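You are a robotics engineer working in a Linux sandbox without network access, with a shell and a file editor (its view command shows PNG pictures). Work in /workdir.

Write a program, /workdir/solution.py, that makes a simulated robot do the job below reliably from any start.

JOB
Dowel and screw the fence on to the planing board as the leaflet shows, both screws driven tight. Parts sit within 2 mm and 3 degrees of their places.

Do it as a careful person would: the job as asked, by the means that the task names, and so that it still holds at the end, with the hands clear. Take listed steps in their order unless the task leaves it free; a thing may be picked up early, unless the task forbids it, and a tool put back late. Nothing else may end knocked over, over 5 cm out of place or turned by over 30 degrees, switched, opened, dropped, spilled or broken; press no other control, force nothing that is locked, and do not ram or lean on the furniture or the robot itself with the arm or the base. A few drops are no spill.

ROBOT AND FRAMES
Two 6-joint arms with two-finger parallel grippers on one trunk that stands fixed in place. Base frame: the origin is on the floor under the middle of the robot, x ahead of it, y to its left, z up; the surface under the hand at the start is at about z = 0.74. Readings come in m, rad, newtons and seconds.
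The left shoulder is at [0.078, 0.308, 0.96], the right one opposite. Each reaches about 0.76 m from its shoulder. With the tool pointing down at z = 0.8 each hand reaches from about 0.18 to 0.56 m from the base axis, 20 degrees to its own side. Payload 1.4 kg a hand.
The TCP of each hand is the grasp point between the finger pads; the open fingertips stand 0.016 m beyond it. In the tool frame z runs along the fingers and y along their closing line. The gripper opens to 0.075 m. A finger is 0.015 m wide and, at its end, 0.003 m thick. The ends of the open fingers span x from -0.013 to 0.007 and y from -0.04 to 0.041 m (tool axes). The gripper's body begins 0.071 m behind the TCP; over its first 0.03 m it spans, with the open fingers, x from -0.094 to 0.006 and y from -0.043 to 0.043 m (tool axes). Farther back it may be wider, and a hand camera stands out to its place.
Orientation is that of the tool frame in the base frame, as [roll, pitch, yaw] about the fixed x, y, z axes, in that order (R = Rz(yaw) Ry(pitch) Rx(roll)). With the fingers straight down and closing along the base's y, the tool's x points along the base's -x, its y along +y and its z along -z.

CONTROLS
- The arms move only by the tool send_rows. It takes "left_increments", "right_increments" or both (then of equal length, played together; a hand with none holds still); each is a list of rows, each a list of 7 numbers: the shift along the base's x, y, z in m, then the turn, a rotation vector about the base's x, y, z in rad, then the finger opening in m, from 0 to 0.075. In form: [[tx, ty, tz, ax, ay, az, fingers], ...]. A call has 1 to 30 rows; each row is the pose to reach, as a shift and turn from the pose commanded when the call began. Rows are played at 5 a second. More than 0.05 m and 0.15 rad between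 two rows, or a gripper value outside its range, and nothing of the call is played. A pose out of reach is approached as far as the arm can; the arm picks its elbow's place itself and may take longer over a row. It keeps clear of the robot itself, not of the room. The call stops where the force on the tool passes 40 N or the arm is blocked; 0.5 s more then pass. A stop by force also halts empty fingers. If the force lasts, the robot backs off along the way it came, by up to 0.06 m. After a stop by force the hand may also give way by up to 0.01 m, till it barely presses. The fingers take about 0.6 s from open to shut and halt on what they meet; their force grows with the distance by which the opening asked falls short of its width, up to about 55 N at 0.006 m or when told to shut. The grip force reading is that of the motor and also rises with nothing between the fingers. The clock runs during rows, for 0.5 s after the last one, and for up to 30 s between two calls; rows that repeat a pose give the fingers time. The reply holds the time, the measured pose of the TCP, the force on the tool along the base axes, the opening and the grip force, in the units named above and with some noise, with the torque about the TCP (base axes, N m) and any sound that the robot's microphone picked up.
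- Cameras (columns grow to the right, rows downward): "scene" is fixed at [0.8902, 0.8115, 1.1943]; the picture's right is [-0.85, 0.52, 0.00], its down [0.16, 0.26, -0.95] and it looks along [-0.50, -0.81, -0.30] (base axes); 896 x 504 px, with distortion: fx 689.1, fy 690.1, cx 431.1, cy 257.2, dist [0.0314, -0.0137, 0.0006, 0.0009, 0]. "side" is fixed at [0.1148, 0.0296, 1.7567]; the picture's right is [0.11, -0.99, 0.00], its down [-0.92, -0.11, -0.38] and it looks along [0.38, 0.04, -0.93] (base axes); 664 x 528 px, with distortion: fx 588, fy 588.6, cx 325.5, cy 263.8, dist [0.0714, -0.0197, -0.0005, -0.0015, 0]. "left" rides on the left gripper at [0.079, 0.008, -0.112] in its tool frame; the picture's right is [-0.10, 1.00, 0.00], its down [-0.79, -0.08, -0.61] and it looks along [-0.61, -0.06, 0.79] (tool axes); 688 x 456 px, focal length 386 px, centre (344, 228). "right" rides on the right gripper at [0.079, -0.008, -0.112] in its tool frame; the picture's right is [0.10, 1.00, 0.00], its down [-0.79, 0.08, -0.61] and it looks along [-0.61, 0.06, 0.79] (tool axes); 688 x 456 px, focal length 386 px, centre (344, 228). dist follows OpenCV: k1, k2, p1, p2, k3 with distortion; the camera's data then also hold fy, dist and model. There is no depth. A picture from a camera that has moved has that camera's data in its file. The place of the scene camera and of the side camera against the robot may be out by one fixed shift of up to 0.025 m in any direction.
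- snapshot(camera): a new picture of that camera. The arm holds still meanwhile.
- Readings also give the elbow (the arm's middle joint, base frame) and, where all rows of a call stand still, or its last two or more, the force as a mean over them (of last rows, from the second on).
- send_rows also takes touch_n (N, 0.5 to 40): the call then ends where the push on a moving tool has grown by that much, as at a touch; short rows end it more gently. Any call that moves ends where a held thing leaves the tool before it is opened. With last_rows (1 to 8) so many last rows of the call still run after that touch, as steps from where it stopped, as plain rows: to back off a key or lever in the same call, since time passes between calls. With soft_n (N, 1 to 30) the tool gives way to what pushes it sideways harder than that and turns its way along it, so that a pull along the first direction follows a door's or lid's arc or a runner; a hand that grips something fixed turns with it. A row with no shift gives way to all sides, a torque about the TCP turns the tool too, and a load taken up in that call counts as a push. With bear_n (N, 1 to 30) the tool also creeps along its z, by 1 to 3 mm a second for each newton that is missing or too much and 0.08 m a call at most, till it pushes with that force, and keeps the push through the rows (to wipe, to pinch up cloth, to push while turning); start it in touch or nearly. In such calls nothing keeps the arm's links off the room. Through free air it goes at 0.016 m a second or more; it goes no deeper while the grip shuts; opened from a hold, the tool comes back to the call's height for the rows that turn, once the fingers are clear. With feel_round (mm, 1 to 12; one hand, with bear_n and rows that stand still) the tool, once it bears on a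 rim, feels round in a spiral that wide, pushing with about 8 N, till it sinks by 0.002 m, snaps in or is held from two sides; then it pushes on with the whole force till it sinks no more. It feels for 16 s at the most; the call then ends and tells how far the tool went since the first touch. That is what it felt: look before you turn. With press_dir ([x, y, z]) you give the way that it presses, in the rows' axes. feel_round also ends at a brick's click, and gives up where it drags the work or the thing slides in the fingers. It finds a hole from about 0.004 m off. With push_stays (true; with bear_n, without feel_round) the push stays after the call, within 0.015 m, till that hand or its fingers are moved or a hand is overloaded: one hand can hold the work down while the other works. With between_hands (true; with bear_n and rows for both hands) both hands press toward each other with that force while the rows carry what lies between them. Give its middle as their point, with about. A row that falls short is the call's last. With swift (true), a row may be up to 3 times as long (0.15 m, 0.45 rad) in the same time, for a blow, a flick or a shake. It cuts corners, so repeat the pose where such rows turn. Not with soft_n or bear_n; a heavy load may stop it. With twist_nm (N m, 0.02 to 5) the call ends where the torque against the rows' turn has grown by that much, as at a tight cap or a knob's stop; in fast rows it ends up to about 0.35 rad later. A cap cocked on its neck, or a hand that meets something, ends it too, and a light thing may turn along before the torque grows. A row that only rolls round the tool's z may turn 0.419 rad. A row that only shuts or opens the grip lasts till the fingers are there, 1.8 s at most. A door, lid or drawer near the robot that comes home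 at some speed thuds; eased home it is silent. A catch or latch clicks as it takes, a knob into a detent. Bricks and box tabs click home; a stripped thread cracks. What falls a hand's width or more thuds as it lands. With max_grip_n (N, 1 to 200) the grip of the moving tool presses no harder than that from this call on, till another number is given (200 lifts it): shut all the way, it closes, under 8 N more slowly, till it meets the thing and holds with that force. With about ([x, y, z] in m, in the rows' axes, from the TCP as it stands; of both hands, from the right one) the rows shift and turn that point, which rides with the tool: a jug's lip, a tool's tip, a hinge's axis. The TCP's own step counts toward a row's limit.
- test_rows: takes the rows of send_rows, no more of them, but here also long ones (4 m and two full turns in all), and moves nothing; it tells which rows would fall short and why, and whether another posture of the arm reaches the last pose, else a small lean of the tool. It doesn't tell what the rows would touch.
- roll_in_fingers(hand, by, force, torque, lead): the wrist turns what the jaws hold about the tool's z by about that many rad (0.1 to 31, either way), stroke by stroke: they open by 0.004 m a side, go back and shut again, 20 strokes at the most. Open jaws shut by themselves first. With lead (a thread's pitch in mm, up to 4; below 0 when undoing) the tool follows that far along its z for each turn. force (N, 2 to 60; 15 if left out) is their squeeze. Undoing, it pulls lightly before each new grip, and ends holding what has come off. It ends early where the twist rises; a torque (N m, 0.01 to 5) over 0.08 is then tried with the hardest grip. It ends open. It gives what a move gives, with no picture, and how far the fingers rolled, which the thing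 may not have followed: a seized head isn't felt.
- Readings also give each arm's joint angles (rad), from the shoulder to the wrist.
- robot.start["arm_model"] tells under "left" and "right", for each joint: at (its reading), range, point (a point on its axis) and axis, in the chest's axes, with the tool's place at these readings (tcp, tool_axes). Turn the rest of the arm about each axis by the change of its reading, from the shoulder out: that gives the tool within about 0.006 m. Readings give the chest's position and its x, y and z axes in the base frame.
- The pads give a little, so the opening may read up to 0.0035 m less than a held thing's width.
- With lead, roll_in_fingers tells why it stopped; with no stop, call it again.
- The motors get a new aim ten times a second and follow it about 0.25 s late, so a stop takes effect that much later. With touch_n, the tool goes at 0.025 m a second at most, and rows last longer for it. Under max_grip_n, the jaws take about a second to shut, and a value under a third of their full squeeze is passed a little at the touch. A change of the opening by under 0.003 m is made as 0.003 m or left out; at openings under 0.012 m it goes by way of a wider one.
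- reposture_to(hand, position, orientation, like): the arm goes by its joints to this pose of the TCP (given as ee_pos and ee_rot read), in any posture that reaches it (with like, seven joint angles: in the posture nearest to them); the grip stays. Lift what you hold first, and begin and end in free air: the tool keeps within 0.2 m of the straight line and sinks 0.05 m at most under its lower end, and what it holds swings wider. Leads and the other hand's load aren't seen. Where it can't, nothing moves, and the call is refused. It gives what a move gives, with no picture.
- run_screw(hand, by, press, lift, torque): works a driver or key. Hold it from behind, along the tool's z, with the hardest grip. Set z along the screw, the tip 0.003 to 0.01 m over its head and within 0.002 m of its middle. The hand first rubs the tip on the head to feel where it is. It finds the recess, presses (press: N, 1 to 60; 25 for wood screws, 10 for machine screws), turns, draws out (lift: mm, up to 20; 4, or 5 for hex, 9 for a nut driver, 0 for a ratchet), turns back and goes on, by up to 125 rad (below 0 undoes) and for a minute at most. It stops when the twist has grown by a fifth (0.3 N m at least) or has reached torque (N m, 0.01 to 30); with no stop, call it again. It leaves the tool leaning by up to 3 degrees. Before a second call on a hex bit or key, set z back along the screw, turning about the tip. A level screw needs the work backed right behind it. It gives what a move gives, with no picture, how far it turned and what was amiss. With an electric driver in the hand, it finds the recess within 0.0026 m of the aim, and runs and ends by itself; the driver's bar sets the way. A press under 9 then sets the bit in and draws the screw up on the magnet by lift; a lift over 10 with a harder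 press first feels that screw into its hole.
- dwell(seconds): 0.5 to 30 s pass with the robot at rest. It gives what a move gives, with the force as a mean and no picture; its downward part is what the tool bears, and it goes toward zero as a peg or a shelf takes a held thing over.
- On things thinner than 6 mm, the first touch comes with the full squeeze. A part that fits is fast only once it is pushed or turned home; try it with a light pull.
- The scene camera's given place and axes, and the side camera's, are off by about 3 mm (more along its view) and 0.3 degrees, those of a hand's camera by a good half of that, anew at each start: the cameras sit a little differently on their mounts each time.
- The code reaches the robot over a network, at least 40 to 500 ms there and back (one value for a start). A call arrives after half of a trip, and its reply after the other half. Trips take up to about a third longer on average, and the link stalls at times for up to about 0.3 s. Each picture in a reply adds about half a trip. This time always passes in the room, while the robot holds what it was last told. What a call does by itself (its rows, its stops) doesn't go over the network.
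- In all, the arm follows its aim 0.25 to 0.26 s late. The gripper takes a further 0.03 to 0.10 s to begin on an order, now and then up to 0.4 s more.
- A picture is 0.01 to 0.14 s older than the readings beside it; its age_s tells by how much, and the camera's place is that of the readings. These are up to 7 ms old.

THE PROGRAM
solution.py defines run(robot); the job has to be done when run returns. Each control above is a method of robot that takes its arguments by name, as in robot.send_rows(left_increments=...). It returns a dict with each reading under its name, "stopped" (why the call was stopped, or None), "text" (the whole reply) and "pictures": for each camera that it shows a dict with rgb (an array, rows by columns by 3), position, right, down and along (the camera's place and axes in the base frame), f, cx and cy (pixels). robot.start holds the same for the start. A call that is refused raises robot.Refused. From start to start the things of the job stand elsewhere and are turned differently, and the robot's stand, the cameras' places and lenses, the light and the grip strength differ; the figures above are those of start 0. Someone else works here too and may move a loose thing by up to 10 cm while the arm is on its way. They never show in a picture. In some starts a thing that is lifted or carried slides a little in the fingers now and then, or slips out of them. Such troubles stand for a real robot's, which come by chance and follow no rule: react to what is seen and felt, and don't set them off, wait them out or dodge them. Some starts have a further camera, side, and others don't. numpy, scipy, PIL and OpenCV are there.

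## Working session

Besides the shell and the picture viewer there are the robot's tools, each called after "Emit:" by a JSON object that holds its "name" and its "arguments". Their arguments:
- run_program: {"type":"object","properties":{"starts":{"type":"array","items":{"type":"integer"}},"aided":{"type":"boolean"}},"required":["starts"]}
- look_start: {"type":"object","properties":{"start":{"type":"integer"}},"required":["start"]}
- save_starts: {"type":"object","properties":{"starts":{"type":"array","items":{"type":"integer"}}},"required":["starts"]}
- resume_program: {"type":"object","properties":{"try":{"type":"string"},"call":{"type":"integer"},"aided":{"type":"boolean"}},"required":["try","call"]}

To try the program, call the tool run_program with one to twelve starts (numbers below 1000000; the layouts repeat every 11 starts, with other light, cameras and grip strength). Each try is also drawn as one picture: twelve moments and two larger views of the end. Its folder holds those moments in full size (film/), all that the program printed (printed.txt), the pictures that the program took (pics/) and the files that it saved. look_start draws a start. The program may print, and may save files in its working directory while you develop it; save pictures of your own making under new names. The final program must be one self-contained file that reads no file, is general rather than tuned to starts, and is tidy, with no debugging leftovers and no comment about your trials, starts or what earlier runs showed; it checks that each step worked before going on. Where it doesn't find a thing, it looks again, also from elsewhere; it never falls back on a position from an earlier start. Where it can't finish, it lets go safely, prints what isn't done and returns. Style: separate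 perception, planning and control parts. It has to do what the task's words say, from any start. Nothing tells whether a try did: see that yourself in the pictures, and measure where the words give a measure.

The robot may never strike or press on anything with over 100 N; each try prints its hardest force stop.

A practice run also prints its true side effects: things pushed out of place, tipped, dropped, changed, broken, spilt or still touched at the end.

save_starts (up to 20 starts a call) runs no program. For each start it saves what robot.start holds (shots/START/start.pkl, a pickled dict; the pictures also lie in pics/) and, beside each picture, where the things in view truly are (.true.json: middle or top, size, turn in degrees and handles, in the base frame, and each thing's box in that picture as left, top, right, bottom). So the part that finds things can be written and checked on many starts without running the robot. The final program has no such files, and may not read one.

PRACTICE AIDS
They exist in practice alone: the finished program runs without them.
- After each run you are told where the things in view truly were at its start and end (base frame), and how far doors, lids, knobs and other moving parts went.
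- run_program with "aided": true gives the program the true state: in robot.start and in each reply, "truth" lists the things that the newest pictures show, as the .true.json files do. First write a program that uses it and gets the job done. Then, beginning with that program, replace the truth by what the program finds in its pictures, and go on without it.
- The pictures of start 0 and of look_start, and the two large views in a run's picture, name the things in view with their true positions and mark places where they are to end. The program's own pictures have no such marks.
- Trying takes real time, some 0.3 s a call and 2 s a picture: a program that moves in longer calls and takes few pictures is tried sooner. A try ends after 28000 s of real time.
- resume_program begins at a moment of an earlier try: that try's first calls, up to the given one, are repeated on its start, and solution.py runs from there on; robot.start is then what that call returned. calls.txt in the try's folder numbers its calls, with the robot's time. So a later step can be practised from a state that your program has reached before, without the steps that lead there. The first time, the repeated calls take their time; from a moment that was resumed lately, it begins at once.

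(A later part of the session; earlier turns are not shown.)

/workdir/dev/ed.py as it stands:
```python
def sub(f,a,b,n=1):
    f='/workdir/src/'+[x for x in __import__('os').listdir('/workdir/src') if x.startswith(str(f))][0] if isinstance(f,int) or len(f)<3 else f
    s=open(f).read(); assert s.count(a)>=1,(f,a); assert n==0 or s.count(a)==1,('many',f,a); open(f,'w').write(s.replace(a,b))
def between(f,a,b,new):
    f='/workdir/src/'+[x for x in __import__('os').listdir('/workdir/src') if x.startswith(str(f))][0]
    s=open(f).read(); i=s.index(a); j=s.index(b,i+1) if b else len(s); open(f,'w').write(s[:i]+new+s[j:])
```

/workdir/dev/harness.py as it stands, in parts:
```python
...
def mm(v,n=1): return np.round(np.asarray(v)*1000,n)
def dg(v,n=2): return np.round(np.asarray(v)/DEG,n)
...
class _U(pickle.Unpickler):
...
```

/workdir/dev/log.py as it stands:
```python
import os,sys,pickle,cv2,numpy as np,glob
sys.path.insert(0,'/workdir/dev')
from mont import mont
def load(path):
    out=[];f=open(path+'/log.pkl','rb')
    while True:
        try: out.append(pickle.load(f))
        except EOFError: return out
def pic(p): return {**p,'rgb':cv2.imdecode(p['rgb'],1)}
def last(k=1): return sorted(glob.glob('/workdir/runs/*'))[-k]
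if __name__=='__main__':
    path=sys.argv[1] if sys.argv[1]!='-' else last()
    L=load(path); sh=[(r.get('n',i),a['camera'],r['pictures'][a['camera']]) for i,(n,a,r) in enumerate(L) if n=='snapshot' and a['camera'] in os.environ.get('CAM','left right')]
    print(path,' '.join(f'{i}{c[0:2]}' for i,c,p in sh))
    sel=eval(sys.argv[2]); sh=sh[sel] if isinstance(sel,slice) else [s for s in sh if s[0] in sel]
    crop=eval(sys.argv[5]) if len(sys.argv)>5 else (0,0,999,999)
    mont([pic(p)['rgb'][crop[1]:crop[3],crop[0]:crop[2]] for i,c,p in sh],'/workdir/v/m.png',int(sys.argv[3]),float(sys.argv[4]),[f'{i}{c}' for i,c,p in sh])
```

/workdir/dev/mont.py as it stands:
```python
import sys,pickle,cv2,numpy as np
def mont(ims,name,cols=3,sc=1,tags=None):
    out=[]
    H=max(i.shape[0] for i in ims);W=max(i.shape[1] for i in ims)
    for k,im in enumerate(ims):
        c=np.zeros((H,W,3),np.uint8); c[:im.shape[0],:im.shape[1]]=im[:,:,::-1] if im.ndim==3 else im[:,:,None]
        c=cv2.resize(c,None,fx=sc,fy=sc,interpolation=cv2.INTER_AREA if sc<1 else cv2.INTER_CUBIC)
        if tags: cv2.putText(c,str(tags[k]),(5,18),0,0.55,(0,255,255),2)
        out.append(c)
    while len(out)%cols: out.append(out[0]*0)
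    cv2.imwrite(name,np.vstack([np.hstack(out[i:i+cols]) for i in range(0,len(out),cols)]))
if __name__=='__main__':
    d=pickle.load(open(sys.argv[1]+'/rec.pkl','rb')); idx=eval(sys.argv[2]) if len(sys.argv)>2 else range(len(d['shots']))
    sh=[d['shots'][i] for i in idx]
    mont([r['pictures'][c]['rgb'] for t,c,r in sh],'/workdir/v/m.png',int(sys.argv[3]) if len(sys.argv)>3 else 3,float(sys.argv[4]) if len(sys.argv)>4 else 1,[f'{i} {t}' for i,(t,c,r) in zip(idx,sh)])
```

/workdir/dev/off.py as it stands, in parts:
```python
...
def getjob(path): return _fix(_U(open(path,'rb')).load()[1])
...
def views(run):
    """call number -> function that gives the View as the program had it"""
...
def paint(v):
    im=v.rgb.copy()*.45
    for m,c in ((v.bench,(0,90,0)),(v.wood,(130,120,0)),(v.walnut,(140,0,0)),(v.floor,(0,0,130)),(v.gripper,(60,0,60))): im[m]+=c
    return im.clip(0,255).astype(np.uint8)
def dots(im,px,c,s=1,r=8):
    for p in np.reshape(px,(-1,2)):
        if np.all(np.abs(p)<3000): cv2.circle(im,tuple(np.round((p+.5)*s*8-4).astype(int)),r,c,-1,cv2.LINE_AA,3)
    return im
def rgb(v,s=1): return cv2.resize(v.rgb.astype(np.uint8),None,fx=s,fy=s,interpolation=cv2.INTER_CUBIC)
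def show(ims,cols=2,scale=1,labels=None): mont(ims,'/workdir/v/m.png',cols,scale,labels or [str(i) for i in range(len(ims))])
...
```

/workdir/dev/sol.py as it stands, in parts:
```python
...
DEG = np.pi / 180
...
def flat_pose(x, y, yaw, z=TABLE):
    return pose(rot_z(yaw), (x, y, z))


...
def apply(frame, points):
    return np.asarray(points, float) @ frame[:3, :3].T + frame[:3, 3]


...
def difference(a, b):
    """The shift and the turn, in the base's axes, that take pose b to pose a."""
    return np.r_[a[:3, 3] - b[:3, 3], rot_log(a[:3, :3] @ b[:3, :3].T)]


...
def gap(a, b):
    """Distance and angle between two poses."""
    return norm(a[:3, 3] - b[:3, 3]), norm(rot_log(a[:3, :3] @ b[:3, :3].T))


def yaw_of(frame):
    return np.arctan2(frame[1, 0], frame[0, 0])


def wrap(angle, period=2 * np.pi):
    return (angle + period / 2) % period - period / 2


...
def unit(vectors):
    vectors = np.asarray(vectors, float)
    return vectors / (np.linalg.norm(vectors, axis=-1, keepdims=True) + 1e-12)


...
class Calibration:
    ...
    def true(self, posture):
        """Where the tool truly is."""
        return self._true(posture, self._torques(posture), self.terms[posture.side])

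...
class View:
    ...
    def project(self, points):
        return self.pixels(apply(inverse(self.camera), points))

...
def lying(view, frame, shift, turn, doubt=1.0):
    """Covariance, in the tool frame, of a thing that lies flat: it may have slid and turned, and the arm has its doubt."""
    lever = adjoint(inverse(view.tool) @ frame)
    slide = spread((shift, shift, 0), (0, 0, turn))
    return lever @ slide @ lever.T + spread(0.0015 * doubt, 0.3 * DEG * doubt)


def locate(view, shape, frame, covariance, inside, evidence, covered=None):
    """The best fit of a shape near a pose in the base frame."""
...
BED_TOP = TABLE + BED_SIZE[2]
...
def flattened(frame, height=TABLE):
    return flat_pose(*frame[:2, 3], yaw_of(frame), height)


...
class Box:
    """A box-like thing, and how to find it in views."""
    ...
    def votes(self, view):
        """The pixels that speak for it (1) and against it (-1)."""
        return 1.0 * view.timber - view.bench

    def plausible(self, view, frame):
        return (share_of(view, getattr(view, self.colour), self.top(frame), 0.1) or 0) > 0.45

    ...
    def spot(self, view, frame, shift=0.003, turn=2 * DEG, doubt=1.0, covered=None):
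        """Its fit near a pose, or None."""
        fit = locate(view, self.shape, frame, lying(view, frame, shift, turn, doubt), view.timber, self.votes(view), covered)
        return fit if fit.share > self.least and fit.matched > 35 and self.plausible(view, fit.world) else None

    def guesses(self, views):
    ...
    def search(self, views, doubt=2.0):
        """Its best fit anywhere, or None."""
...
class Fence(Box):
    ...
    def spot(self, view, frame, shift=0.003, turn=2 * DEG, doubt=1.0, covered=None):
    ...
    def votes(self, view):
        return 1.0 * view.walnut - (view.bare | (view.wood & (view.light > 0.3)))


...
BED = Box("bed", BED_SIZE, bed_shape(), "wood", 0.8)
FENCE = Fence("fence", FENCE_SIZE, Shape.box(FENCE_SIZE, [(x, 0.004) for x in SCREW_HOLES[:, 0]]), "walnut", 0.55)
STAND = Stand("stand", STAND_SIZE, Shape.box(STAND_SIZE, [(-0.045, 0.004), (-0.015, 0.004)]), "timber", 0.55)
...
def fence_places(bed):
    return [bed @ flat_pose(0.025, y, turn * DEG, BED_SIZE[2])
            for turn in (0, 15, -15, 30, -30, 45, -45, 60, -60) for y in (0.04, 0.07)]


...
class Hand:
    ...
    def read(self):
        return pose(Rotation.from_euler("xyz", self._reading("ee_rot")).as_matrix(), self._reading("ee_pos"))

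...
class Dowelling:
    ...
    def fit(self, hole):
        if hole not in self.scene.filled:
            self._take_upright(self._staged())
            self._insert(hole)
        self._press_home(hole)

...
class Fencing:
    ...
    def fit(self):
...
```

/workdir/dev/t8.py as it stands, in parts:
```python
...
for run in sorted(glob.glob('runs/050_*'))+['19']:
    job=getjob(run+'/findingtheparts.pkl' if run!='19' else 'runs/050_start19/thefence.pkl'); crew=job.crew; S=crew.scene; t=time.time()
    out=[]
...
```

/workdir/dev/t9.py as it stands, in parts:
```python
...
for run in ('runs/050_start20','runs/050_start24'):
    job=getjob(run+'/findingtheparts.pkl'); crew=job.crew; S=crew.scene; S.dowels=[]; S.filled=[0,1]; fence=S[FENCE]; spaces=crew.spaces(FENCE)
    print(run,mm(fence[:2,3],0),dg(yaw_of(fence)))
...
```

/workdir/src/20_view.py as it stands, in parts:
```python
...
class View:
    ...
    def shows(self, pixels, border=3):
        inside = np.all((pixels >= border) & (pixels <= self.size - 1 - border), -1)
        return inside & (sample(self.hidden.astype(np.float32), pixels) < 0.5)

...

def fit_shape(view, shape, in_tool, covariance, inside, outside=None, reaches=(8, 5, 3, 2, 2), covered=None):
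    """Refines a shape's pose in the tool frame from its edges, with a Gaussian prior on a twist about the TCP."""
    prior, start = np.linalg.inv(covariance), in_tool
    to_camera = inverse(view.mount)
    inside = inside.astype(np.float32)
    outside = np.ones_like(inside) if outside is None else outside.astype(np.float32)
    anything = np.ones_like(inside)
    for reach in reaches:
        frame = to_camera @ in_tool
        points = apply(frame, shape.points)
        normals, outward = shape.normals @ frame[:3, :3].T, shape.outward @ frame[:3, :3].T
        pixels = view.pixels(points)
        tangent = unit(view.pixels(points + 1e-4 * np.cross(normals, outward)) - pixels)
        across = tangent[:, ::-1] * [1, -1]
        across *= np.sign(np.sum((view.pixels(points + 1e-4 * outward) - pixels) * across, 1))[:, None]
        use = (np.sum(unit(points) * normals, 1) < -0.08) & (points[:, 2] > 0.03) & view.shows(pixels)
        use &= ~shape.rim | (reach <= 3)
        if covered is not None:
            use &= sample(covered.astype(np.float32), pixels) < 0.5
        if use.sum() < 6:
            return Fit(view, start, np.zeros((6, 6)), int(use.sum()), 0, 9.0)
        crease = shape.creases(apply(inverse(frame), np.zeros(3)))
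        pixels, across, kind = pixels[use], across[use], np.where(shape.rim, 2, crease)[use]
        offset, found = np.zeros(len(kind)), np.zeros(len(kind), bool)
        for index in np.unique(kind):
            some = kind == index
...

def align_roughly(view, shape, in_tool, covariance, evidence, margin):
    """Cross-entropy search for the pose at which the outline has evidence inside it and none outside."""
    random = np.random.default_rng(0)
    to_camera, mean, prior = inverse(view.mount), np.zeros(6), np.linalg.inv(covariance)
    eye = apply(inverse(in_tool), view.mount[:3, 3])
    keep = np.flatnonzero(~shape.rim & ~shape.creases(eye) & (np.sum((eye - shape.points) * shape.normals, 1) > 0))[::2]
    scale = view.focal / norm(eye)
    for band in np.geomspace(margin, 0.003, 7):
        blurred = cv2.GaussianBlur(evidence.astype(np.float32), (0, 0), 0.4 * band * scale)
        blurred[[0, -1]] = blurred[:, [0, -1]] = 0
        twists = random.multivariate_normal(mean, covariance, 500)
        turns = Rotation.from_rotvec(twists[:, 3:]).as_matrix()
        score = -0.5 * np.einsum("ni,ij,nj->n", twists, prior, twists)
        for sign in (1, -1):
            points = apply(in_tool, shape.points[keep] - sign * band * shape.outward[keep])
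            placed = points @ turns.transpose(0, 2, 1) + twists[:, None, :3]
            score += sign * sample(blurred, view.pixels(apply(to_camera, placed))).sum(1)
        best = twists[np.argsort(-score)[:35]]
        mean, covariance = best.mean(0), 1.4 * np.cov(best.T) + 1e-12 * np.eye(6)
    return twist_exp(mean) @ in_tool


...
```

```bash
cd /workdir; cat dev/off.py; cat dev/n; grep -H TROUBLE runs/051_start*/notes.txt | cut -c1-220
```

```text
import sys,pickle,json,glob; sys.path.insert(0,'/workdir/dev')
exec(''.join(open(f).read() for f in sorted(glob.glob('/workdir/src/*.py'))))
exec(open('/workdir/dev/harness.py').read())
from log import load,pic,last; from mont import mont
def note(*a): print('  note',*a)
def getjob(path): return _fix(_U(open(path,'rb')).load()[1])
def allof(path):
    out=[];f=open(path,'rb')
    while True:
        try: out.append(pickle.load(f))
        except EOFError: return out
def views(run):
    """call number -> function that gives the View as the program had it"""
    L={r['n']:r for n,a,r in load(run)}; out={}
    S=load(sorted(glob.glob('/workdir/runs/018_start0'))[0])[0][2]
    if 'arm_model' in L[min(L)]: S=L[min(L)]
    kin={s:Kinematics(S['arm_model'][s],S['chest position']) for s in ('left','right')}
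    for d in allof(run+'/views.pkl'):
        def make(d=d,cal=None):
            if cal is None: cal=Calibration(kin); cal.terms=d['terms']; cal.bench_colours=dict(d.get('bench',{}))
            v=View(pic(L[d['n']]['pictures'][d['side']]),d['read'],Posture(**d['posture']),d['opening'],cal); v.held=d['held']; return v
        out[d['n']]=make
    return out
def paint(v):
    im=v.rgb.copy()*.45
    for m,c in ((v.bench,(0,90,0)),(v.wood,(130,120,0)),(v.walnut,(140,0,0)),(v.floor,(0,0,130)),(v.gripper,(60,0,60))): im[m]+=c
    return im.clip(0,255).astype(np.uint8)
def dots(im,px,c,s=1,r=8):
    for p in np.reshape(px,(-1,2)):
        if np.all(np.abs(p)<3000): cv2.circle(im,tuple(np.round((p+.5)*s*8-4).astype(int)),r,c,-1,cv2.LINE_AA,3)
    return im
def rgb(v,s=1): return cv2.resize(v.rgb.astype(np.uint8),None,fx=s,fy=s,interpolation=cv2.INTER_CUBIC)
def show(ims,cols=2,scale=1,labels=None): mont(ims,'/workdir/v/m.png',cols,scale,labels or [str(i) for i in range(len(ims))])
def layout(k):
    T={}
    for f in glob.glob(f'/workdir/shots/{k}/pics/*.true.json'):
        for t in json.load(open(f))['things']:
            L=T.setdefault(t['name'],[])
            if not any(np.allclose(t['centre'],u['centre'],atol=.002) for u in L): L.append(t)
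    return T
def yawtilt(T):
    z=T[:3,2]; y=T[:3,1]; yaw=np.arctan2(-y[0],y[1]); f=np.array([np.cos(yaw),np.sin(yaw),0]); return dg([yaw,np.arctan2(z@f,-z[2])],0)
def truecrew(k):
    class R: pass
    R.start=pickle.load(open(f'/workdir/shots/{k}/start.pkl','rb')); crew=Crew(R); S=crew.scene; S.clutter[:]=0; S.green[:]=True
    T=pickle.load(open('/workdir/dev/layouts.pkl','rb'))[k]
    for n,L in T.items():
        for t in L:
            if 'size' not in t or 'foot_top_z' not in t: continue
            c=t['centre']; f=flat_pose(c[0],c[1],t['yaw']*DEG)
            if 'bed' in n: S.frames['bed']=flat_pose(c[0],c[1],wrap((t['yaw']-90)*DEG,np.pi))
            elif 'fence' in n: S.frames['fence']=f
            elif n=='tool block': S.frames['block']=f
            elif n=='screw stand': S.frames['stand']=f
            elif 'dowel' in n: S.dowels.append(flat_pose(c[0],c[1],(t['yaw']+90)*DEG,.744))
            elif 'screw' in n or c[0]>1.1 or abs(c[1])>.58: continue
            else:
                m=Plan.footprint(f,np.array(t['size'])); S.clutter[m]=np.maximum(S.clutter[m],min(.048,t['foot_top_z'][1]-.74))
    W=T.get('wood screw',[])
    if S[STAND] is None and len(W)==2:
        a,b=sorted((np.array(w['centre']) for w in W),key=lambda c:c[0]); y=np.arctan2(*(b-a)[1::-1]); S.frames['stand']=flat_pose(*a[:2],y)@pose(place=(-.015,0,0))
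    return crew
#!/bin/bash
# dev/n [run] : notes
r=${1:-$(ls -d /workdir/runs/* | tail -1)}; [ -d "$r" ] || r=$(ls -d /workdir/runs/$1* | tail -1)
sed 's/  */ /g; s/\[ /[/g; s/ \]/]/g; s/\. / /g; s/\.\]/]/g; s/ \[\]$//' $r/notes.txt | cut -c1-${W:-240}
runs/051_start14/notes.txt:207 TROUBLE the fence is no longer where it was _take:2245 < _fetch:2277 < fit:2225 < persist:2634
runs/051_start14/notes.txt:241 TROUBLE a thing is no longer where it was follow:1419 < _take:2248 < fit:2226 < persist:2634
runs/051_start14/notes.txt:525 TROUBLE the right arm's move was cut short (stopped in row 6 (right hand): the arm was blocked; the commanded pose is now the measured one) play:1685 < press:1748 < _bear:2449 < _bear_on_sc
runs/051_start17/notes.txt:176 TROUBLE the bed is no longer where it was sight_bed:1126 < _aim:2184 < _insert:2156 < fit:2083 < persist:2634
runs/051_start17/notes.txt:213 TROUBLE the bed is no longer where it was sight_bed:1126 < _aim:2184 < _insert:2156 < fit:2083 < persist:2634
runs/051_start17/notes.txt:251 TROUBLE the bed is no longer where it was sight_bed:1126 < _aim:2184 < _insert:2156 < fit:2083 < persist:2634
runs/051_start17/notes.txt:293 TROUBLE the bed is no longer where it was sight_bed:1126 < _aim:2184 < _insert:2156 < fit:2083 < persist:2634
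runs/051_start17/notes.txt:332 TROUBLE the bed is no longer where it was sight_bed:1126 < _aim:2184 < _insert:2156 < fit:2083 < persist:2634
runs/051_start20/notes.txt:118 TROUBLE the grip missed take:1986 < _fetch:2124 < _staged:2096 < fit:2082 < persist:2634
runs/051_start20/notes.txt:168 TROUBLE the bed is no longer where it was sight_bed:1126 < _aim:2184 < _insert:2156 < fit:2083 < persist:2634
runs/051_start20/notes.txt:205 TROUBLE the bed is no longer where it was sight_bed:1126 < _aim:2184 < _insert:2156 < fit:2083 < persist:2634
runs/051_start20/notes.txt:242 TROUBLE the bed is no longer where it was sight_bed:1126 < _aim:2184 < _insert:2156 < fit:2083 < persist:2634
runs/051_start20/notes.txt:284 TROUBLE the bed is no longer where it was sight_bed:1126 < _aim:2184 < _insert:2156 < fit:2083 < persist:2634
runs/051_start21/notes.txt:136 TROUBLE no dowel is to be had _fetch:2119 < _staged:2096 < fit:2082 < persist:2634
runs/051_start24/notes.txt:250 TROUBLE the dowel is not in its hole _press_home:2211 < fit:2084 < persist:2634
```

```bash
cd /workdir; grep -h "peck" runs/05[01]_start*/notes.txt | cut -c1-120 | head -80
```

```text
168 peck 0 [4.2 5.  5.2]
79 peck 0 [3.9 5.7 5.9]
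182 peck 0 [3.2 5.8 6.5]
289 peck 0 [-3.  -3.3 -4.4 -6.7] [-2.6 -3.4 -4.  -6. ]
79 peck 0 [3.3 4.5 5.2]
85 peck 0 [3.  4.9 6. ]
402 peck 0 [3.7 5.7 7.3]
590 peck 0 [-3.1 -3.6 -4.1 -6. ] [-2.9 -3.6 -3.7 -4.7]
81 peck 0 [0.3 0.3]
92 peck 1 [-0.   0.2]
106 peck 2 [-0.3  0.4]
115 peck 3 [-0.3  0.1]
123 peck 4 [2.8 4.  5.6]
249 peck 0 [3.9 7.8 8.3]
526 peck 0 [-2.6 -3.7 -5.2 -6.7] [-2.6 -3.2 -4.  -5.5]
77 peck 0 [3.1 5.5 7.9]
79 peck 0 [2.9 5.  4.7]
179 peck 0 [2.7 4.2 3.7]
83 peck 0 [2.  2.3 3.9]
189 peck 0 [4.5 9.3 9.5]
76 peck 0 [2.9 3.8 6.5]
830 peck 0 [2.5 4.9 5.9]
80 peck 0 [2.3 3.3 5.2]
74 peck 0 [0.2 0.2]
90 peck 1 [3.8 4.4 4.1]
231 peck 0 [2.8 4.5 3.6]
89 peck 0 [-0.4  0. ]
101 peck 1 [3.2 3.2 3.2]
201 peck 0 [-0.3 -0.8]
210 peck 1 [4.2 7.3 8.2]
336 peck 0 [-2.8 -3.3 -4.3 -5.7] [-2.9 -3.1 -3.9 -4.9]
77 peck 0 [-0.2  0.2]
88 peck 1 [3.7 5.7 7.6]
166 peck 0 [4.3 6.1 8.1]
275 peck 0 [-2.7 -3.6 -4.  -4.4] [-2.7 -3.6 -3.5 -2.3]
79 peck 0 [2.7 4.4 5.4]
78 peck 0 [3.  4.1 5.2]
83 peck 0 [1.7 2.5 3.3]
198 peck 0 [2.8 4.8 6.2]
301 peck 0 [-2.7 -3.7 -5.4 -6.9] [-2.5 -3.4 -4.9 -5.9]
84 peck 0 [0.4 0.1]
100 peck 1 [2.9 4.6 5.6]
191 peck 0 [-0.  -0.2]
203 peck 1 [4.1 3.6 3. ]
286 peck 0 [-0.1 -0.3]
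296 peck 1 [4.2 8.  7.6]
426 peck 0 [-3.2 -4.6 -5.2 -5.4] [-3.  -3.9 -4.3 -3.5]
```

```bash
cd /workdir; W=170 dev/n runs/051_start24 | sed -n 1,200p | awk '$1>=160 && $1<=310' ; cat dev/log.py
```

```text
163 on bed [-8.6 26.1 28] 0.87 0.72
171 take right height 3.3 width 6.2
176 held 7.7 [-0.7 1.3] 0.131
179 bed 111 117 [-1.9 -0.6 0.8] [0.09 0.11 -0.05]
183 surface -0.3
189 off [2.3 1 0.2]
191 peck 0 [-0 -0.2]
196 bed 110 117 [0.9 0.5 1.1] [0.19 -0.05 -0.2]
200 off [-1 -0 -3.8]
203 peck 1 [4.1 3.6 3]
212 datum 2.0
217 bed 78 78 [-1 2.7 0] [0.01 0.03 0.35]
224 home -13.2 off [-5.2 -1.6] 38
228 bed 76 78 [0.6 -0.4 0.4] [-0.03 -0.03 -0.26]
234 home -13.2 off [-7.6 -1.9] 38
238 bed 76 78 [-0.9 0.8 0.7] [-0.01 -0.05 0.41]
248 home -12.2 off [-6.6 -1.4] 38
250 TROUBLE the dowel is not in its hole _press_home:2211 < fit:2084 < persist:2634
262 on bed [54.8 -80.5 28] 33.1 0.83
268 take right height 3.1 width 6.2
272 held 7.3 [-1.2 0.6] 0.161
275 bed 109 118 [-1.5 -0.3 0.7] [0.11 0.08 0.18]
279 surface 5.1
284 off [2 1.1 -0.6]
286 peck 0 [-0.1 -0.3]
289 bed 108 116 [-0 0.7 1.1] [0.2 -0.03 -0.14]
293 off [-0.6 -0.3 -3.2]
296 peck 1 [4.2 8 7.6]
305 datum 1.6
309 bed 76 78 [-1 3.2 0.3] [-0.02 -0.02 -0.16]
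import os,sys,pickle,cv2,numpy as np,glob
sys.path.insert(0,'/workdir/dev')
from mont import mont
def load(path):
    out=[];f=open(path+'/log.pkl','rb')
    while True:
        try: out.append(pickle.load(f))
        except EOFError: return out
def pic(p): return {**p,'rgb':cv2.imdecode(p['rgb'],1)}
def last(k=1): return sorted(glob.glob('/workdir/runs/*'))[-k]
if __name__=='__main__':
    path=sys.argv[1] if sys.argv[1]!='-' else last()
    L=load(path); sh=[(r.get('n',i),a['camera'],r['pictures'][a['camera']]) for i,(n,a,r) in enumerate(L) if n=='snapshot' and a['camera'] in os.environ.get('CAM','left right')]
    print(path,' '.join(f'{i}{c[0:2]}' for i,c,p in sh))
    sel=eval(sys.argv[2]); sh=sh[sel] if isinstance(sel,slice) else [s for s in sh if s[0] in sel]
    crop=eval(sys.argv[5]) if len(sys.argv)>5 else (0,0,999,999)
    mont([pic(p)['rgb'][crop[1]:crop[3],crop[0]:crop[2]] for i,c,p in sh],'/workdir/v/m.png',int(sys.argv[3]),float(sys.argv[4]),[f'{i}{c}' for i,c,p in sh])
```

```bash
cd /workdir; for r in runs/05[01]_start*; do W=200 dev/n $r | grep -E "^[0-9]+ (peck [0-9]+ \[[^]]*\]$|home -?[0-9.]+ off|surface -?[0-9.]+$|TROUBLE|CHECKPOINT dowel)" | awk -v r=$r '{ if ($2=="peck") {p=$0; n=0} else if ($2=="surface") {s=$3} else if ($2=="home") { if (n<3) {h=h" "$3}; n++ } else { if (p!="") print r, "surf",s, p, "->", h, $2, $3,$4,$5,$6,$7,$8; p=""; h="" } }'; done
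```

```text
runs/050_start11 surf 1.7 168 peck 0 [4.2 5 5.2] ->  13.7 6.3 6.4 TROUBLE the dowel doesn't go home _press_home:2090
runs/050_start12 surf 0.8 79 peck 0 [3.9 5.7 5.9] ->  13.2 4.8 0.5 CHECKPOINT dowel1     
runs/050_start12 surf 3.6 182 peck 0 [3.2 5.8 6.5] ->  10.3 9.9 5.0 CHECKPOINT dowel2     
runs/050_start14 surf 4.9 79 peck 0 [3.3 4.5 5.2] ->  10.3 2.9 0.0 CHECKPOINT dowel1     
runs/050_start15 surf 5.5 85 peck 0 [3 4.9 6] ->  11.5 11.1 5.7 TROUBLE the dowel doesn't go home _press_home:2090
runs/050_start15 surf 8.5 402 peck 0 [3.7 5.7 7.3] ->  10.7 5.1 4.6 CHECKPOINT dowel2     
runs/050_start16 surf 1.3 123 peck 4 [2.8 4 5.6] ->  12.5 11.9 6.0 CHECKPOINT dowel1     
runs/050_start16 surf 1.9 249 peck 0 [3.9 7.8 8.3] ->  TROUBLE the right hand can't get there
runs/050_start17 surf 3.8 77 peck 0 [3.1 5.5 7.9] ->  10.0 5.1 4.8 CHECKPOINT dowel1     
runs/050_start18 surf 2.2 79 peck 0 [2.9 5 4.7] ->  12.7 5.7 4.9 CHECKPOINT dowel1     
runs/050_start18 surf 2.6 179 peck 0 [2.7 4.2 3.7] ->  13.0 5.9 5.9 TROUBLE the dowel doesn't go home _press_home:2090
runs/050_start19 surf 0.2 83 peck 0 [2 2.3 3.9] ->  11.0 4.4 1.0 CHECKPOINT dowel1     
runs/050_start19 surf 6.3 189 peck 0 [4.5 9.3 9.5] ->  13.3 11.2 12.8 CHECKPOINT dowel2     
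runs/050_start20 surf 7.1 76 peck 0 [2.9 3.8 6.5] ->  11.6 6.6 6.5 TROUBLE the dowel doesn't go home _press_home:2090
runs/050_start20 surf 4.0 830 peck 0 [2.5 4.9 5.9] ->  11.6 10.7 8.0 TROUBLE the dowel doesn't go home _press_home:2090
runs/050_start21 surf 1.3 80 peck 0 [2.3 3.3 5.2] ->  9.7 5.6 5.1 CHECKPOINT dowel1     
runs/050_start24 surf 0.3 90 peck 1 [3.8 4.4 4.1] ->  13.0 5.6 5.2 CHECKPOINT dowel1     
runs/050_start24 surf 1.1 231 peck 0 [2.8 4.5 3.6] ->  10.1 9.4 4.0 CHECKPOINT dowel2     
runs/051_start11 surf 0.2 101 peck 1 [3.2 3.2 3.2] ->  12.3 12.1 4.5 CHECKPOINT dowel1     
runs/051_start11 surf 5.2 210 peck 1 [4.2 7.3 8.2] ->  8.3 10.4 11.0 CHECKPOINT dowel2     
runs/051_start14 surf 2.8 88 peck 1 [3.7 5.7 7.6] ->  8.6 -0.3 CHECKPOINT dowel1     
runs/051_start14 surf 8.6 166 peck 0 [4.3 6.1 8.1] ->  8.1 -1.0 CHECKPOINT dowel2     
runs/051_start17 surf 2.4 79 peck 0 [2.7 4.4 5.4] ->  10.6 3.9 4.0 CHECKPOINT dowel1     
runs/051_start20 surf 8.0 78 peck 0 [3 4.1 5.2] ->  8.9 0.7 CHECKPOINT dowel1     
runs/051_start21 surf -1.5 83 peck 0 [1.7 2.5 3.3] ->  12.5 5.5 1.4 CHECKPOINT dowel1     
runs/051_start21 surf 1.2 198 peck 0 [2.8 4.8 6.2] ->  10.4 3.9 4.0 CHECKPOINT dowel2     
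runs/051_start24 surf 2.8 100 peck 1 [2.9 4.6 5.6] ->  9.3 3.0 0.0 CHECKPOINT dowel1     
runs/051_start24 surf -0.3 203 peck 1 [4.1 3.6 3] ->  -13.2 -13.2 -12.2 TROUBLE the dowel is not in its
runs/051_start24 surf 5.1 296 peck 1 [4.2 8 7.6] ->  12.5 4.4 -0.0 CHECKPOINT dowel2     
```

```bash
cd /workdir; python3 - <<'E'
exec(open('/workdir/dev/ed.py').read())
sub(22,"""        return fit if fit.share > self.least and fit.matched > 35 and self.plausible(view, fit.world) else None
""","""        sure = fit.share > 0.85 or (fit.share > self.least and self.plausible(view, fit.world))
        return fit if sure and fit.matched > 35 else None
""")
E
W=170 dev/n runs/051_start14 | awk '($1>=195 && $1<=290) || ($1>=500 && $1<=560)' | grep -v -e shaft -e outlook -e "screw on"; python3 dev/log.py runs/051_start14 "[207,211,213,215,217,219,221,223,225,227,229,231,233,235,237,239,241]" 3 0.6
```

```text
202 home -1.0 off [-0.8 -0.3] 38
204 CHECKPOINT dowel2
204 clock 290.4
204 fence cost 3.1
207 TROUBLE the fence is no longer where it was _take:2245 < _fetch:2277 < fit:2225 < persist:2634
216 fence cost 1.42
219 fence left 0.5 94 97 [2.4 2.2 0]
224 take left height 2.7 width 39.4
232 put 2.2
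241 fence right 0.5 99 99 [11.3 3.3 -10.5]
241 TROUBLE a thing is no longer where it was follow:1419 < _take:2248 < fit:2226 < persist:2634
253 fence right 0.5 95 95 [-0.1 0.6 0]
256 take right height 0.0 width 39.4
262 held fence 81 83 [-2 -0.1 -1.3] [-0.34 0.16 0.32]
262 bed 55 55 [2.2 -1.2 0.7] [0.03 -0.04 0.01]
267 surface 1.2 [[1.1 0.5 0.8]
271 off [-0.8 0.2 -2.3] [-0.8 0.4 -2.4]
275 peck 0 [-2.7 -3.6 -4 -4.4] [-2.7 -3.6 -3.5 -2.3]
284 datum 0.8
525 TROUBLE the right arm's move was cut short (stopped in row 6 (right hand): the arm was blocked; the commanded pose is now the measured one) play:1685 < press:1748 < _
541 aim [-0.4 3.2]
551 aim [-3.3 0.2]
runs/051_start14 2le 4ri 7ri 9ri 11ri 13ri 15ri 17ri 20le 22le 24le 26le 28le 30le 32le 51ri 61ri 64ri 81ri 101ri 111ri 121ri 138ri 148ri 154ri 179ri 191ri 207le 209le 211le 214ri 216ri 219le 239ri 241ri 244le 246le 249ri 251ri 253ri 262ri 351ri 353ri 358ri 365ri 367ri 370ri 372le 374le 376le 378le 380le 383ri 396ri 397le 399ri 401ri 404ri 406le 408le 413ri 456ri 459ri 461ri 464ri 466le 469le 471ri 483ri 484le 486ri 488ri 490ri 492le 494le 497ri 508ri 529le 531le 533ri 535ri 537ri 539le 541le 543ri 545ri 547ri 549le 551le 559ri 600ri 603ri 605ri 607ri 613ri
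```

```bash
cd /workdir; cat > dev/t11.py <<'E'
exec(open('/workdir/dev/off.py').read())
V=views('/workdir/runs/051_start14'); job=getjob('/workdir/runs/051_start14/dowel2.pkl'); S=job.crew.scene
v=V[239](); ims=[]
for place in fence_places(S[BED])[:2]:
    fit=FENCE.spot(v,place); lv=Box.spot(FENCE,v,place)
    print('level',lv and (lv.matched,lv.expected,mm(lv.world[:3,3]-place[:3,3])),'final',fit and (fit.matched,fit.expected,mm(fit.world[:3,3]-place[:3,3]),dg(difference(fit.world,place)[3:])))
    im=rgb(v)
    if fit: dots(im,v.project(apply(fit.world,FENCE.shape.points)),(255,0,0))
    if lv: dots(im,v.project(apply(lv.world,FENCE.shape.points)),(0,0,255))
    ims.append(im)
show([ims[0],paint(v)],2,1)
E
python3 dev/t11.py
```

```text
level None final None
level None final None
```

View /workdir/v/m.png

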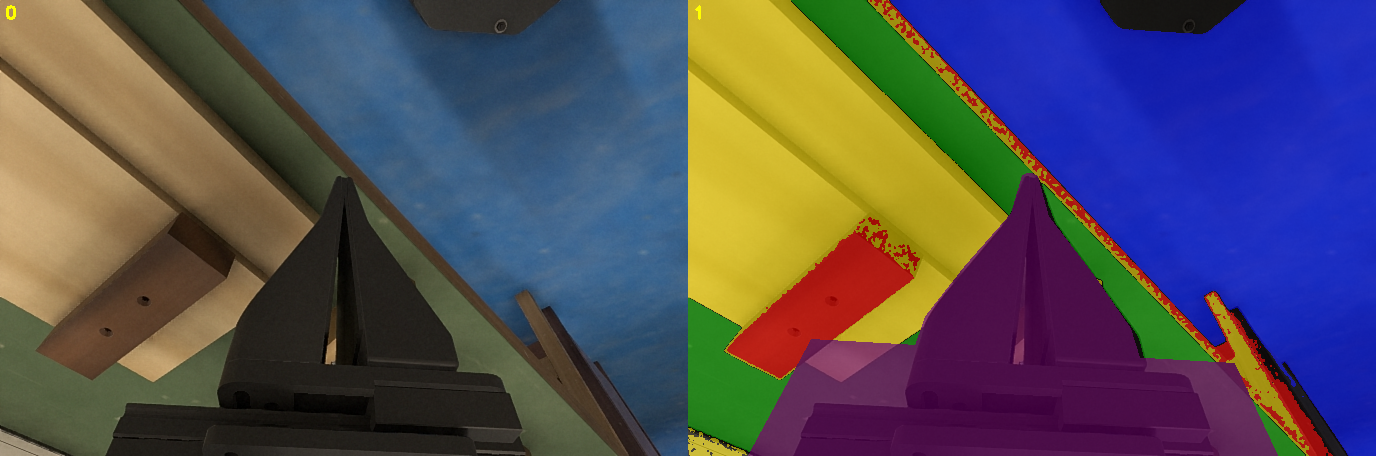

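```bash
cd /workdir; cat > dev/t11.py <<'E'
exec(open('/workdir/dev/off.py').read())
V=views('/workdir/runs/051_start14'); job=getjob('/workdir/runs/051_start14/dowel2.pkl'); S=job.crew.scene
v=V[239](); ims=[]
w=V[253](); true=FENCE.search([w]).world; print(mm(true[:3,3]),dg(yaw_of(true)))
place=min(fence_places(S[BED]),key=lambda p:gap(p,true)[0]+.1*abs(wrap(yaw_of(p)-yaw_of(true),np.pi))); print(mm(place[:3,3]),dg(yaw_of(place)))
for place in (place,flattened(true,BED_TOP)):
    fit=FENCE.spot(v,place); lv=Box.spot(FENCE,v,place)
    print('level',lv and (lv.matched,lv.expected,mm(lv.world[:3,3]-true[:3,3])),'final',fit and (fit.matched,fit.expected,mm(fit.world[:3,3]-true[:3,3]),dg(difference(fit.world,place)[3:])))
    im=rgb(v)
    if fit: dots(im,v.project(apply(fit.world,FENCE.shape.points)),(255,0,0))
    dots(im,v.project(apply(true,FENCE.shape.points)),(0,0,255))
    dots(im,v.project(apply(S[BED],BED.shape.points)),(0,255,0))
    ims.append(im)
show(ims,2,1)
E
python3 dev/t11.py
```

```text
[516.4 -56.4 765.6] -1.25
[519.5 -55.2 764. ] -1.77
level None final None
level None final None
```

View /workdir/v/m.png

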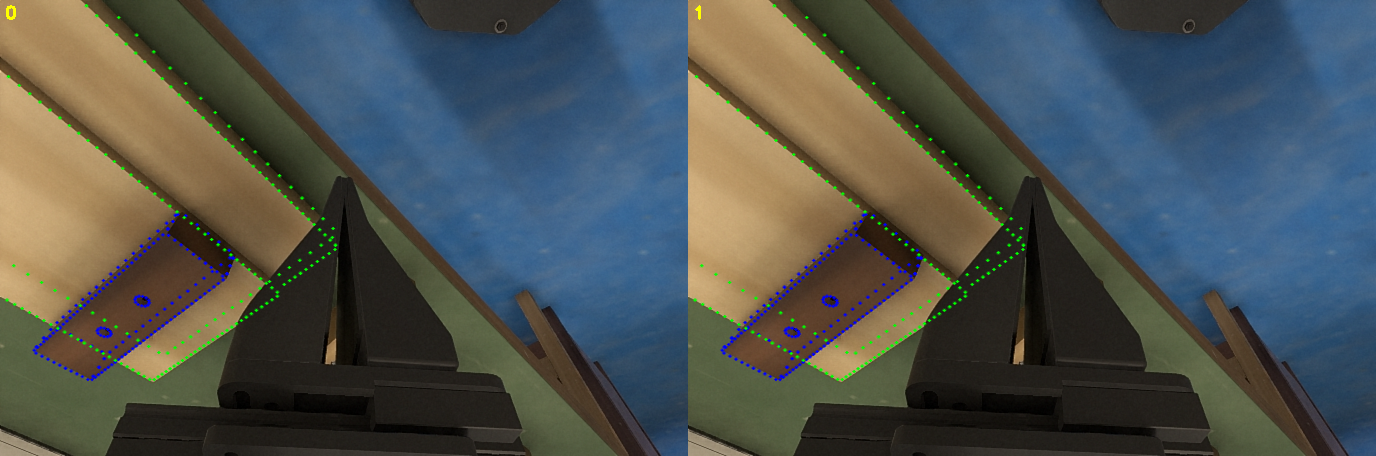

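```bash
cd /workdir; cat >> dev/t11.py <<'E'
fit=locate(v,FENCE.shape,place,lying(v,place,.003,2*DEG),v.timber,FENCE.votes(v))
print(fit.matched,fit.expected,fit.scatter,mm(fit.world[:3,3]-true[:3,3]),FENCE.plausible(v,fit.world))
im=rgb(v,3); dots(im,fit.edges[fit.good],(0,255,0),3); dots(im,fit.edges[~fit.good],(255,0,0),3)
show([im[550:1200,0:800]],1,1)
E
python3 dev/t11.py
```

```text
[516.4 -56.4 765.6] -1.25
[519.5 -55.2 764. ] -1.77
level None final None
level None final None
38 123 1.1259431719876436 [-1.9 -1.6  0.8] True
```

View /workdir/v/m.png

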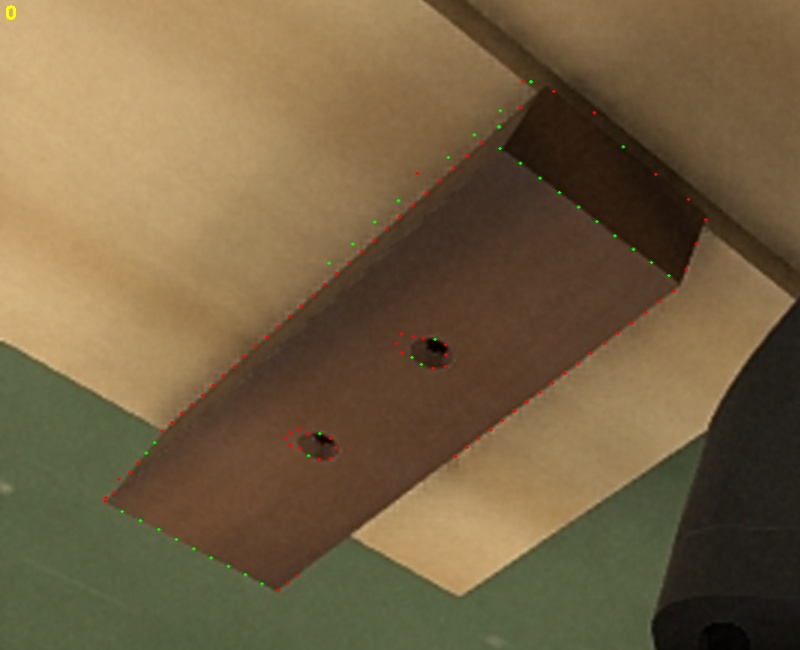

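```bash
cd /workdir; cat > dev/t12.py <<'E'
exec(open('/workdir/dev/off.py').read())
import inspect
src=open('/workdir/src/20_view.py').read()
a=src.index('def fit_shape'); b=src.index('def align_roughly'); old=src[a:b]
def variant(cond,face):
    new=old.replace("        use &= ~shape.rim | (reach <= 3)\n",f"        side = -np.sum(unit(points) * outward, 1)\n        use &= (~shape.rim | (reach <= 3)) & ~(shape.sharp & ~shape.rim & (side > 0.03) & (side < 0.2) & ({cond}))\n").replace('< -0.08',f'< -{face}')
    return new
variants={'old':old,'coarse':variant('reach > 3',0.08),'coarse3':variant('reach > 3',0.03),'all':variant('True',0.03),'c2':variant('reach > 2',0.03)}
rows=[]
rng=np.random.default_rng(0)
for run in sorted(glob.glob('/workdir/runs/051_start*')):
    V=views(run); S=getjob(run+'/findingtheparts.pkl').crew.scene; cal=S.calibration
    late=getjob(run+'/thefence.pkl'); n0=_U(open(run+'/thefence.pkl','rb')).load()[0]
    for n in V:
        if n<5: continue
        if n<=34: things=[(FENCE,S[FENCE]),(STAND,S[STAND]),(BED,S[BED])]
        elif n>n0 and late.crew.scene[FENCE] is not None: things=[(FENCE,late.crew.scene[FENCE]),(STAND,S[STAND])]
        else: continue
        v=V[n](cal=cal)
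        if n>34 and v.side=='right': continue
        for box,f in things:
            if f is None or v.shows(v.project(apply(f,box.shape.points))).mean()<.6: continue
            f=f@flat_pose(*rng.normal(0,.002,2),rng.normal(0,1*DEG),0); row=[]
            for k,code in variants.items():
                exec(code); fit=locate(v,box.shape,f,lying(v,f,.003,2*DEG),v.timber,box.votes(v)); row.append((fit.share,fit.matched))
            rows.append((box.name,n>34,row))
for name in ('fence','stand','bed'):
    for late in (False,True):
        R=np.array([r for b,l,r in rows if b==name and l==late])
        if len(R): print(name,late,len(R),*[f"| {k} {R[:,i,0].mean():.3f} {np.mean(R[:,i,0]>.55):.2f} {np.mean(R[:,i,0]>.85):.2f} {R[:,i,1].mean():.0f}" for i,k in enumerate(variants)])
v=views('/workdir/runs/051_start14')[239](); f=flat_pose(.5195,-.0552,-1.77*DEG,.764)
for k,code in variants.items():
    exec(code); fit=locate(v,FENCE.shape,f,lying(v,f,.003,2*DEG),v.timber,FENCE.votes(v)); print(k,fit.matched,fit.expected,mm(fit.world[:3,3]))
E
time python3 dev/t12.py
```

```text
fence False 48 | old 0.932 0.98 0.96 126 | coarse 0.931 0.98 0.96 126 | coarse3 0.928 0.98 0.94 126 | all 0.927 0.98 0.90 123 | c2 0.928 0.98 0.94 126
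fence True 38 | old 0.886 1.00 0.76 121 | coarse 0.884 1.00 0.74 121 | coarse3 0.882 1.00 0.74 123 | all 0.883 1.00 0.76 122 | c2 0.880 1.00 0.71 123
stand False 35 | old 0.952 1.00 0.94 102 | coarse 0.952 1.00 0.94 102 | coarse3 0.947 1.00 0.94 104 | all 0.940 1.00 0.94 97 | c2 0.947 1.00 0.94 104
stand True 31 | old 0.918 1.00 0.90 118 | coarse 0.918 1.00 0.90 118 | coarse3 0.918 1.00 0.90 118 | all 0.917 1.00 0.90 115 | c2 0.918 1.00 0.90 118
bed False 37 | old 0.974 1.00 0.95 235 | coarse 0.973 1.00 0.95 234 | coarse3 0.966 1.00 0.95 236 | all 0.970 1.00 0.95 213 | c2 0.957 1.00 0.95 233
old 37 121 [513.9 -57.8 766.9]
coarse 119 132 [516.5 -55.5 764.8]
coarse3 119 132 [516.5 -55.5 764.8]
all 93 94 [516.4 -55.5 764.8]
c2 119 132 [516.5 -55.5 764.8]
real	0m40.552s
user	0m40.388s
sys	0m0.327s
```

```bash
cd /workdir; python3 - <<'E'
exec(open('/workdir/dev/ed.py').read())
sub(20,"""        use &= ~shape.rim | (reach <= 3)
""","""        if reach > 3:  # Holes, and edges along a face that shows as a mere sliver, would be taken for their neighbours.
            beside = -np.sum(unit(points) * outward, 1)
            use &= ~shape.rim & ~(shape.sharp & (beside > 0.03) & (beside < 0.2))
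""")
E
cat > dev/t13.py <<'E'
exec(open('/workdir/dev/off.py').read())
L=load(sys.argv[1]); a0,b0=int(sys.argv[2]),int(sys.argv[3]); side=sys.argv[4] if len(sys.argv)>4 else 'right'
for n,a,r in L:
    if a0<=r['n']<=b0:
        rows=a.get(side+'_increments')
        print(r['n'],n[:4],len(rows) if rows else '',mm(rows[-1][:3],0) if rows else '',dg(rows[-1][3:6],0) if rows else '',mm(r[side+'_ee_pos']),np.round(r[side+'_ft_force']),r.get('stopped') or '',r.get('heard',''))
E
python3 dev/t13.py runs/051_start14 505 528; grep "^525" runs/051_start14/notes.txt
```

```text
505 send 1 [-3.  1. -0.] [ 1.  1. -0.] [ 539.2 -211.2  981.3] [-0.  0. -4.]  
506 send 1 [ 1. -1. -1.] [-1. -0.  0.] [ 538.8 -211.6  980.2] [-0. -0. -2.]  
507 send 1 [-1.  1.  2.] [ 1. -0. -0.] [ 538.9 -211.3  980.2] [-2.  0. -2.]  
525 TROUBLE the right arm's move was cut short (stopped in row 6 (right hand): the arm was blocked; the commanded pose is now the measured one) play:1685 < press:1748 < _bear:2449 < _bear_on_screw:2457 < _start:2554Traceback (most recent call last):
  File "/workdir/dev/t13.py", line 6, in <module>
    print(r['n'],n[:4],len(rows) if rows else '',mm(rows[-1][:3],0) if rows else '',dg(rows[-1][3:6],0) if rows else '',mm(r[side+'_ee_pos']),np.round(r[side+'_ft_force']),r.get('stopped') or '',r.get('heard',''))
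                                                                                                                           ~^^^^^^^^^^^^^^^^
KeyError: 'right_ee_pos'
```

```bash
cd /workdir; sed -i "s/if a0<=r\['n'\]<=b0:/if a0<=r['n']<=b0 and side+'_ee_pos' in r:/" dev/t13.py; python3 dev/t13.py runs/051_start14 509 528;  python3 dev/t13.py runs/051_start14 414 440
```

```text
509 send 1 [ 1. -1. -6.] [-0.  1. -0.] [ 539.3 -211.6  979.6] [ 0. -1. -3.]  
510 send 1 [ 0. -0. -1.] [0. 0. 0.] [ 539.1 -212.2  978. ] [-3. -2. -3.]  
511 send 1 [ 0. -1. -1.] [0. 0. 0.] [ 539.  -212.1  977.2] [-0.  0. -2.]  
512 send 1 [ 0.  0. -1.] [-0. -0. -0.] [ 538.7 -211.7  976.4] [ 1. -0. -2.]  
513 send 1 [-0.  0. -1.] [ 0.  0. -0.] [ 539.3 -211.4  974.8] [-0.  1. -4.]  
514 send 1 [-0.  0. -1.] [-0.  0.  0.] [ 539.1 -211.2  974. ] [ 0.  0. -3.]  
515 send 1 [-0.  0. -1.] [ 0.  0. -0.] [ 538.7 -211.1  971.9] [ 1.  0. -2.]  
516 send 1 [-0.  0. -1.] [ 0.  0. -0.] [ 538.3 -211.1  971. ] [ 0. -0. -2.]  
517 send 1 [ 0.  0. -1.] [ 0.  0. -0.] [ 538.7 -211.5  968.9] [ 0. -0. -2.]  
518 send 1 [ 0. -0. -4.] [-0. -0. -0.] [ 538.4 -210.9  964.1] [ 0. -0. -1.]  
519 send 1 [ 0.  1. -6.] [-0. -0.  0.] [ 538.2 -210.9  959.1] [ 0.  1. -3.]  
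520 send 1 [ 0.  0. -5.] [-0. -0. -0.] [ 538.8 -210.4  953.5] [-1. -0. -2.]  
521 send 3 [ -8.  -1. -15.] [-0.  3.  0.] [ 538.  -211.   951.5] [ 0.  1. -1.]  
522 send 5 [-13.  -3. -27.] [-1.  5.  0.] [ 537.7 -211.8  950.4] [2. 0. 3.]  
523 send 8 [-14.  -4. -24.] [-1.  5. -0.] [ 537.7 -211.6  948.7] [-0. -0.  4.]  
524 send 8 [-17.  -4. -23.] [-1.  5.  0.] [ 537.2 -212.2  947.3] [ 1. -1.  5.]  
525 send 6 [-6. -2. -9.] [-0.  3.  0.] [ 539.7 -211.5  949.1] [0. 0. 1.] stopped in row 6 (right hand): the arm was blocked; the commanded pose is now the measured one 
526 send 9 [10.  1. 96.] [ 1. -6. -0.] [ 537.3 -212.6 1009.6] [-0.  1. -5.]  
527 send 9 [-133. -175.   14.] [ -2.  -1. -10.] [ 407.2 -384.2 1034.1] [-0.  1. -4.]  
528 send    [ 407.3 -383.9 1034. ] [ 1.  0. -4.]  
414 send 1 [-0. -0. -2.] [ 0.  0. -0.] [ 498.3 -209.9  979.2] [ 3. -0. -1.]  
415 send 1 [ 0.  0. -1.] [ 0.  0. -0.] [ 498.3 -209.8  978.5] [ 1. -0. -1.]  
416 send 1 [ 0.  0. -1.] [-0.  0.  0.] [ 498.5 -210.6  977.2] [ 3. -0. -3.]  
417 send 1 [ 0. -1. -1.] [-0.  0. -0.] [ 498.4 -211.3  975.7] [ 1.  0. -2.]  
418 send 1 [ 0. -1. -1.] [-0.  0. -0.] [ 498.6 -211.1  974.2] [-0.  1. -3.]  
419 send 1 [-0.  0. -1.] [-0.  0.  0.] [ 498.7 -211.2  973.8] [ 0.  1. -3.]  
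420 send 1 [ 0. -0. -1.] [-0.  0. -0.] [ 498.7 -211.6  971.9] [-1.  0. -1.]  
421 send 1 [ 0. -0. -1.] [-0.  0. -0.] [ 498.6 -211.5  971. ] [ 0.  0. -2.]  
422 send 1 [-0.  0. -1.] [-0.  0.  0.] [ 498.6 -211.4  969.6] [-0.  0. -2.]  
423 send 1 [-0.  0. -1.] [-0.  0.  0.] [ 498.5 -211.4  968.1] [-1.  0. -2.]  
424 send 1 [ 0. -1. -3.] [-0. -0. -0.] [ 498.2 -211.8  964. ] [-0.  0. -3.]  
425 send 1 [ 0. -0. -6.] [-0.  0. -0.] [ 498.7 -212.7  958.3] [ 0.  1. -2.]  
426 send 1 [-1.  4.  0.] [0. 0. 0.] [ 498.1 -210.   958.1] [-1.  1. -2.]  
427 send 2 [ 0. -2. -6.] [ 0.  0. -0.] [ 499.  -210.6  953.5] [-0. -0. -2.]  
428 send 3 [ -7.  -2. -14.] [-1.  3. -0.] [ 497.7 -210.3  951.5] [ 4.  1. -2.]  
429 send 4 [-14.  -2. -26.] [-1.  5.  0.] [ 497.3 -210.9  950. ] [0. 0. 3.]  
430 send 8 [-14.  -4. -23.] [-1.  5.  0.] [ 496.9 -211.4  948.6] [0. 0. 4.]  
431 send 8 [-17.  -5. -21.] [-1.  5.  0.] [ 496.4 -211.8  947.3] [1. 1. 4.]  
432 send 6 [-6. -1. -9.] [-0.  2.  0.] [ 497.1 -212.1  946. ] [1. 0. 6.]  
433 send 7 [42.  8. 55.] [  3. -13.   0.] [ 499.5 -211.4  948.1] [-4. -0.  0.]  
434 send    [ 499.4 -211.3  948.3] [ 0. -0.  1.]  
435 send 5 [-3. -0. -3.] [ 1.  0. 10.] [ 498.2 -212.9  948.4] [-0.  0.  1.]  
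436 send 4 [0. 1. 1.] [ 1. -0.  9.] [ 497.4 -212.1  948.5] [-1.  0.  2.]  
437 send 4 [0. 0. 1.] [ 1. -0.  9.] [ 497.5 -212.   948.6] [-2.  0.  0.]  
438 send 5 [ 0. -0.  1.] [ 1. -0.  9.] [ 497.2 -212.7  949.3] [1. 0. 2.]  
439 send 5 [ 1. -0.  2.] [ 0. -0. 10.] [ 497.6 -212.6  949.5] [-1.  1.  2.]  
440 send 5 [ 1. -0.  1.] [ 0. -0. 10.] [ 496.2 -212.2  949.9] [-2.  0. -0.]  
```

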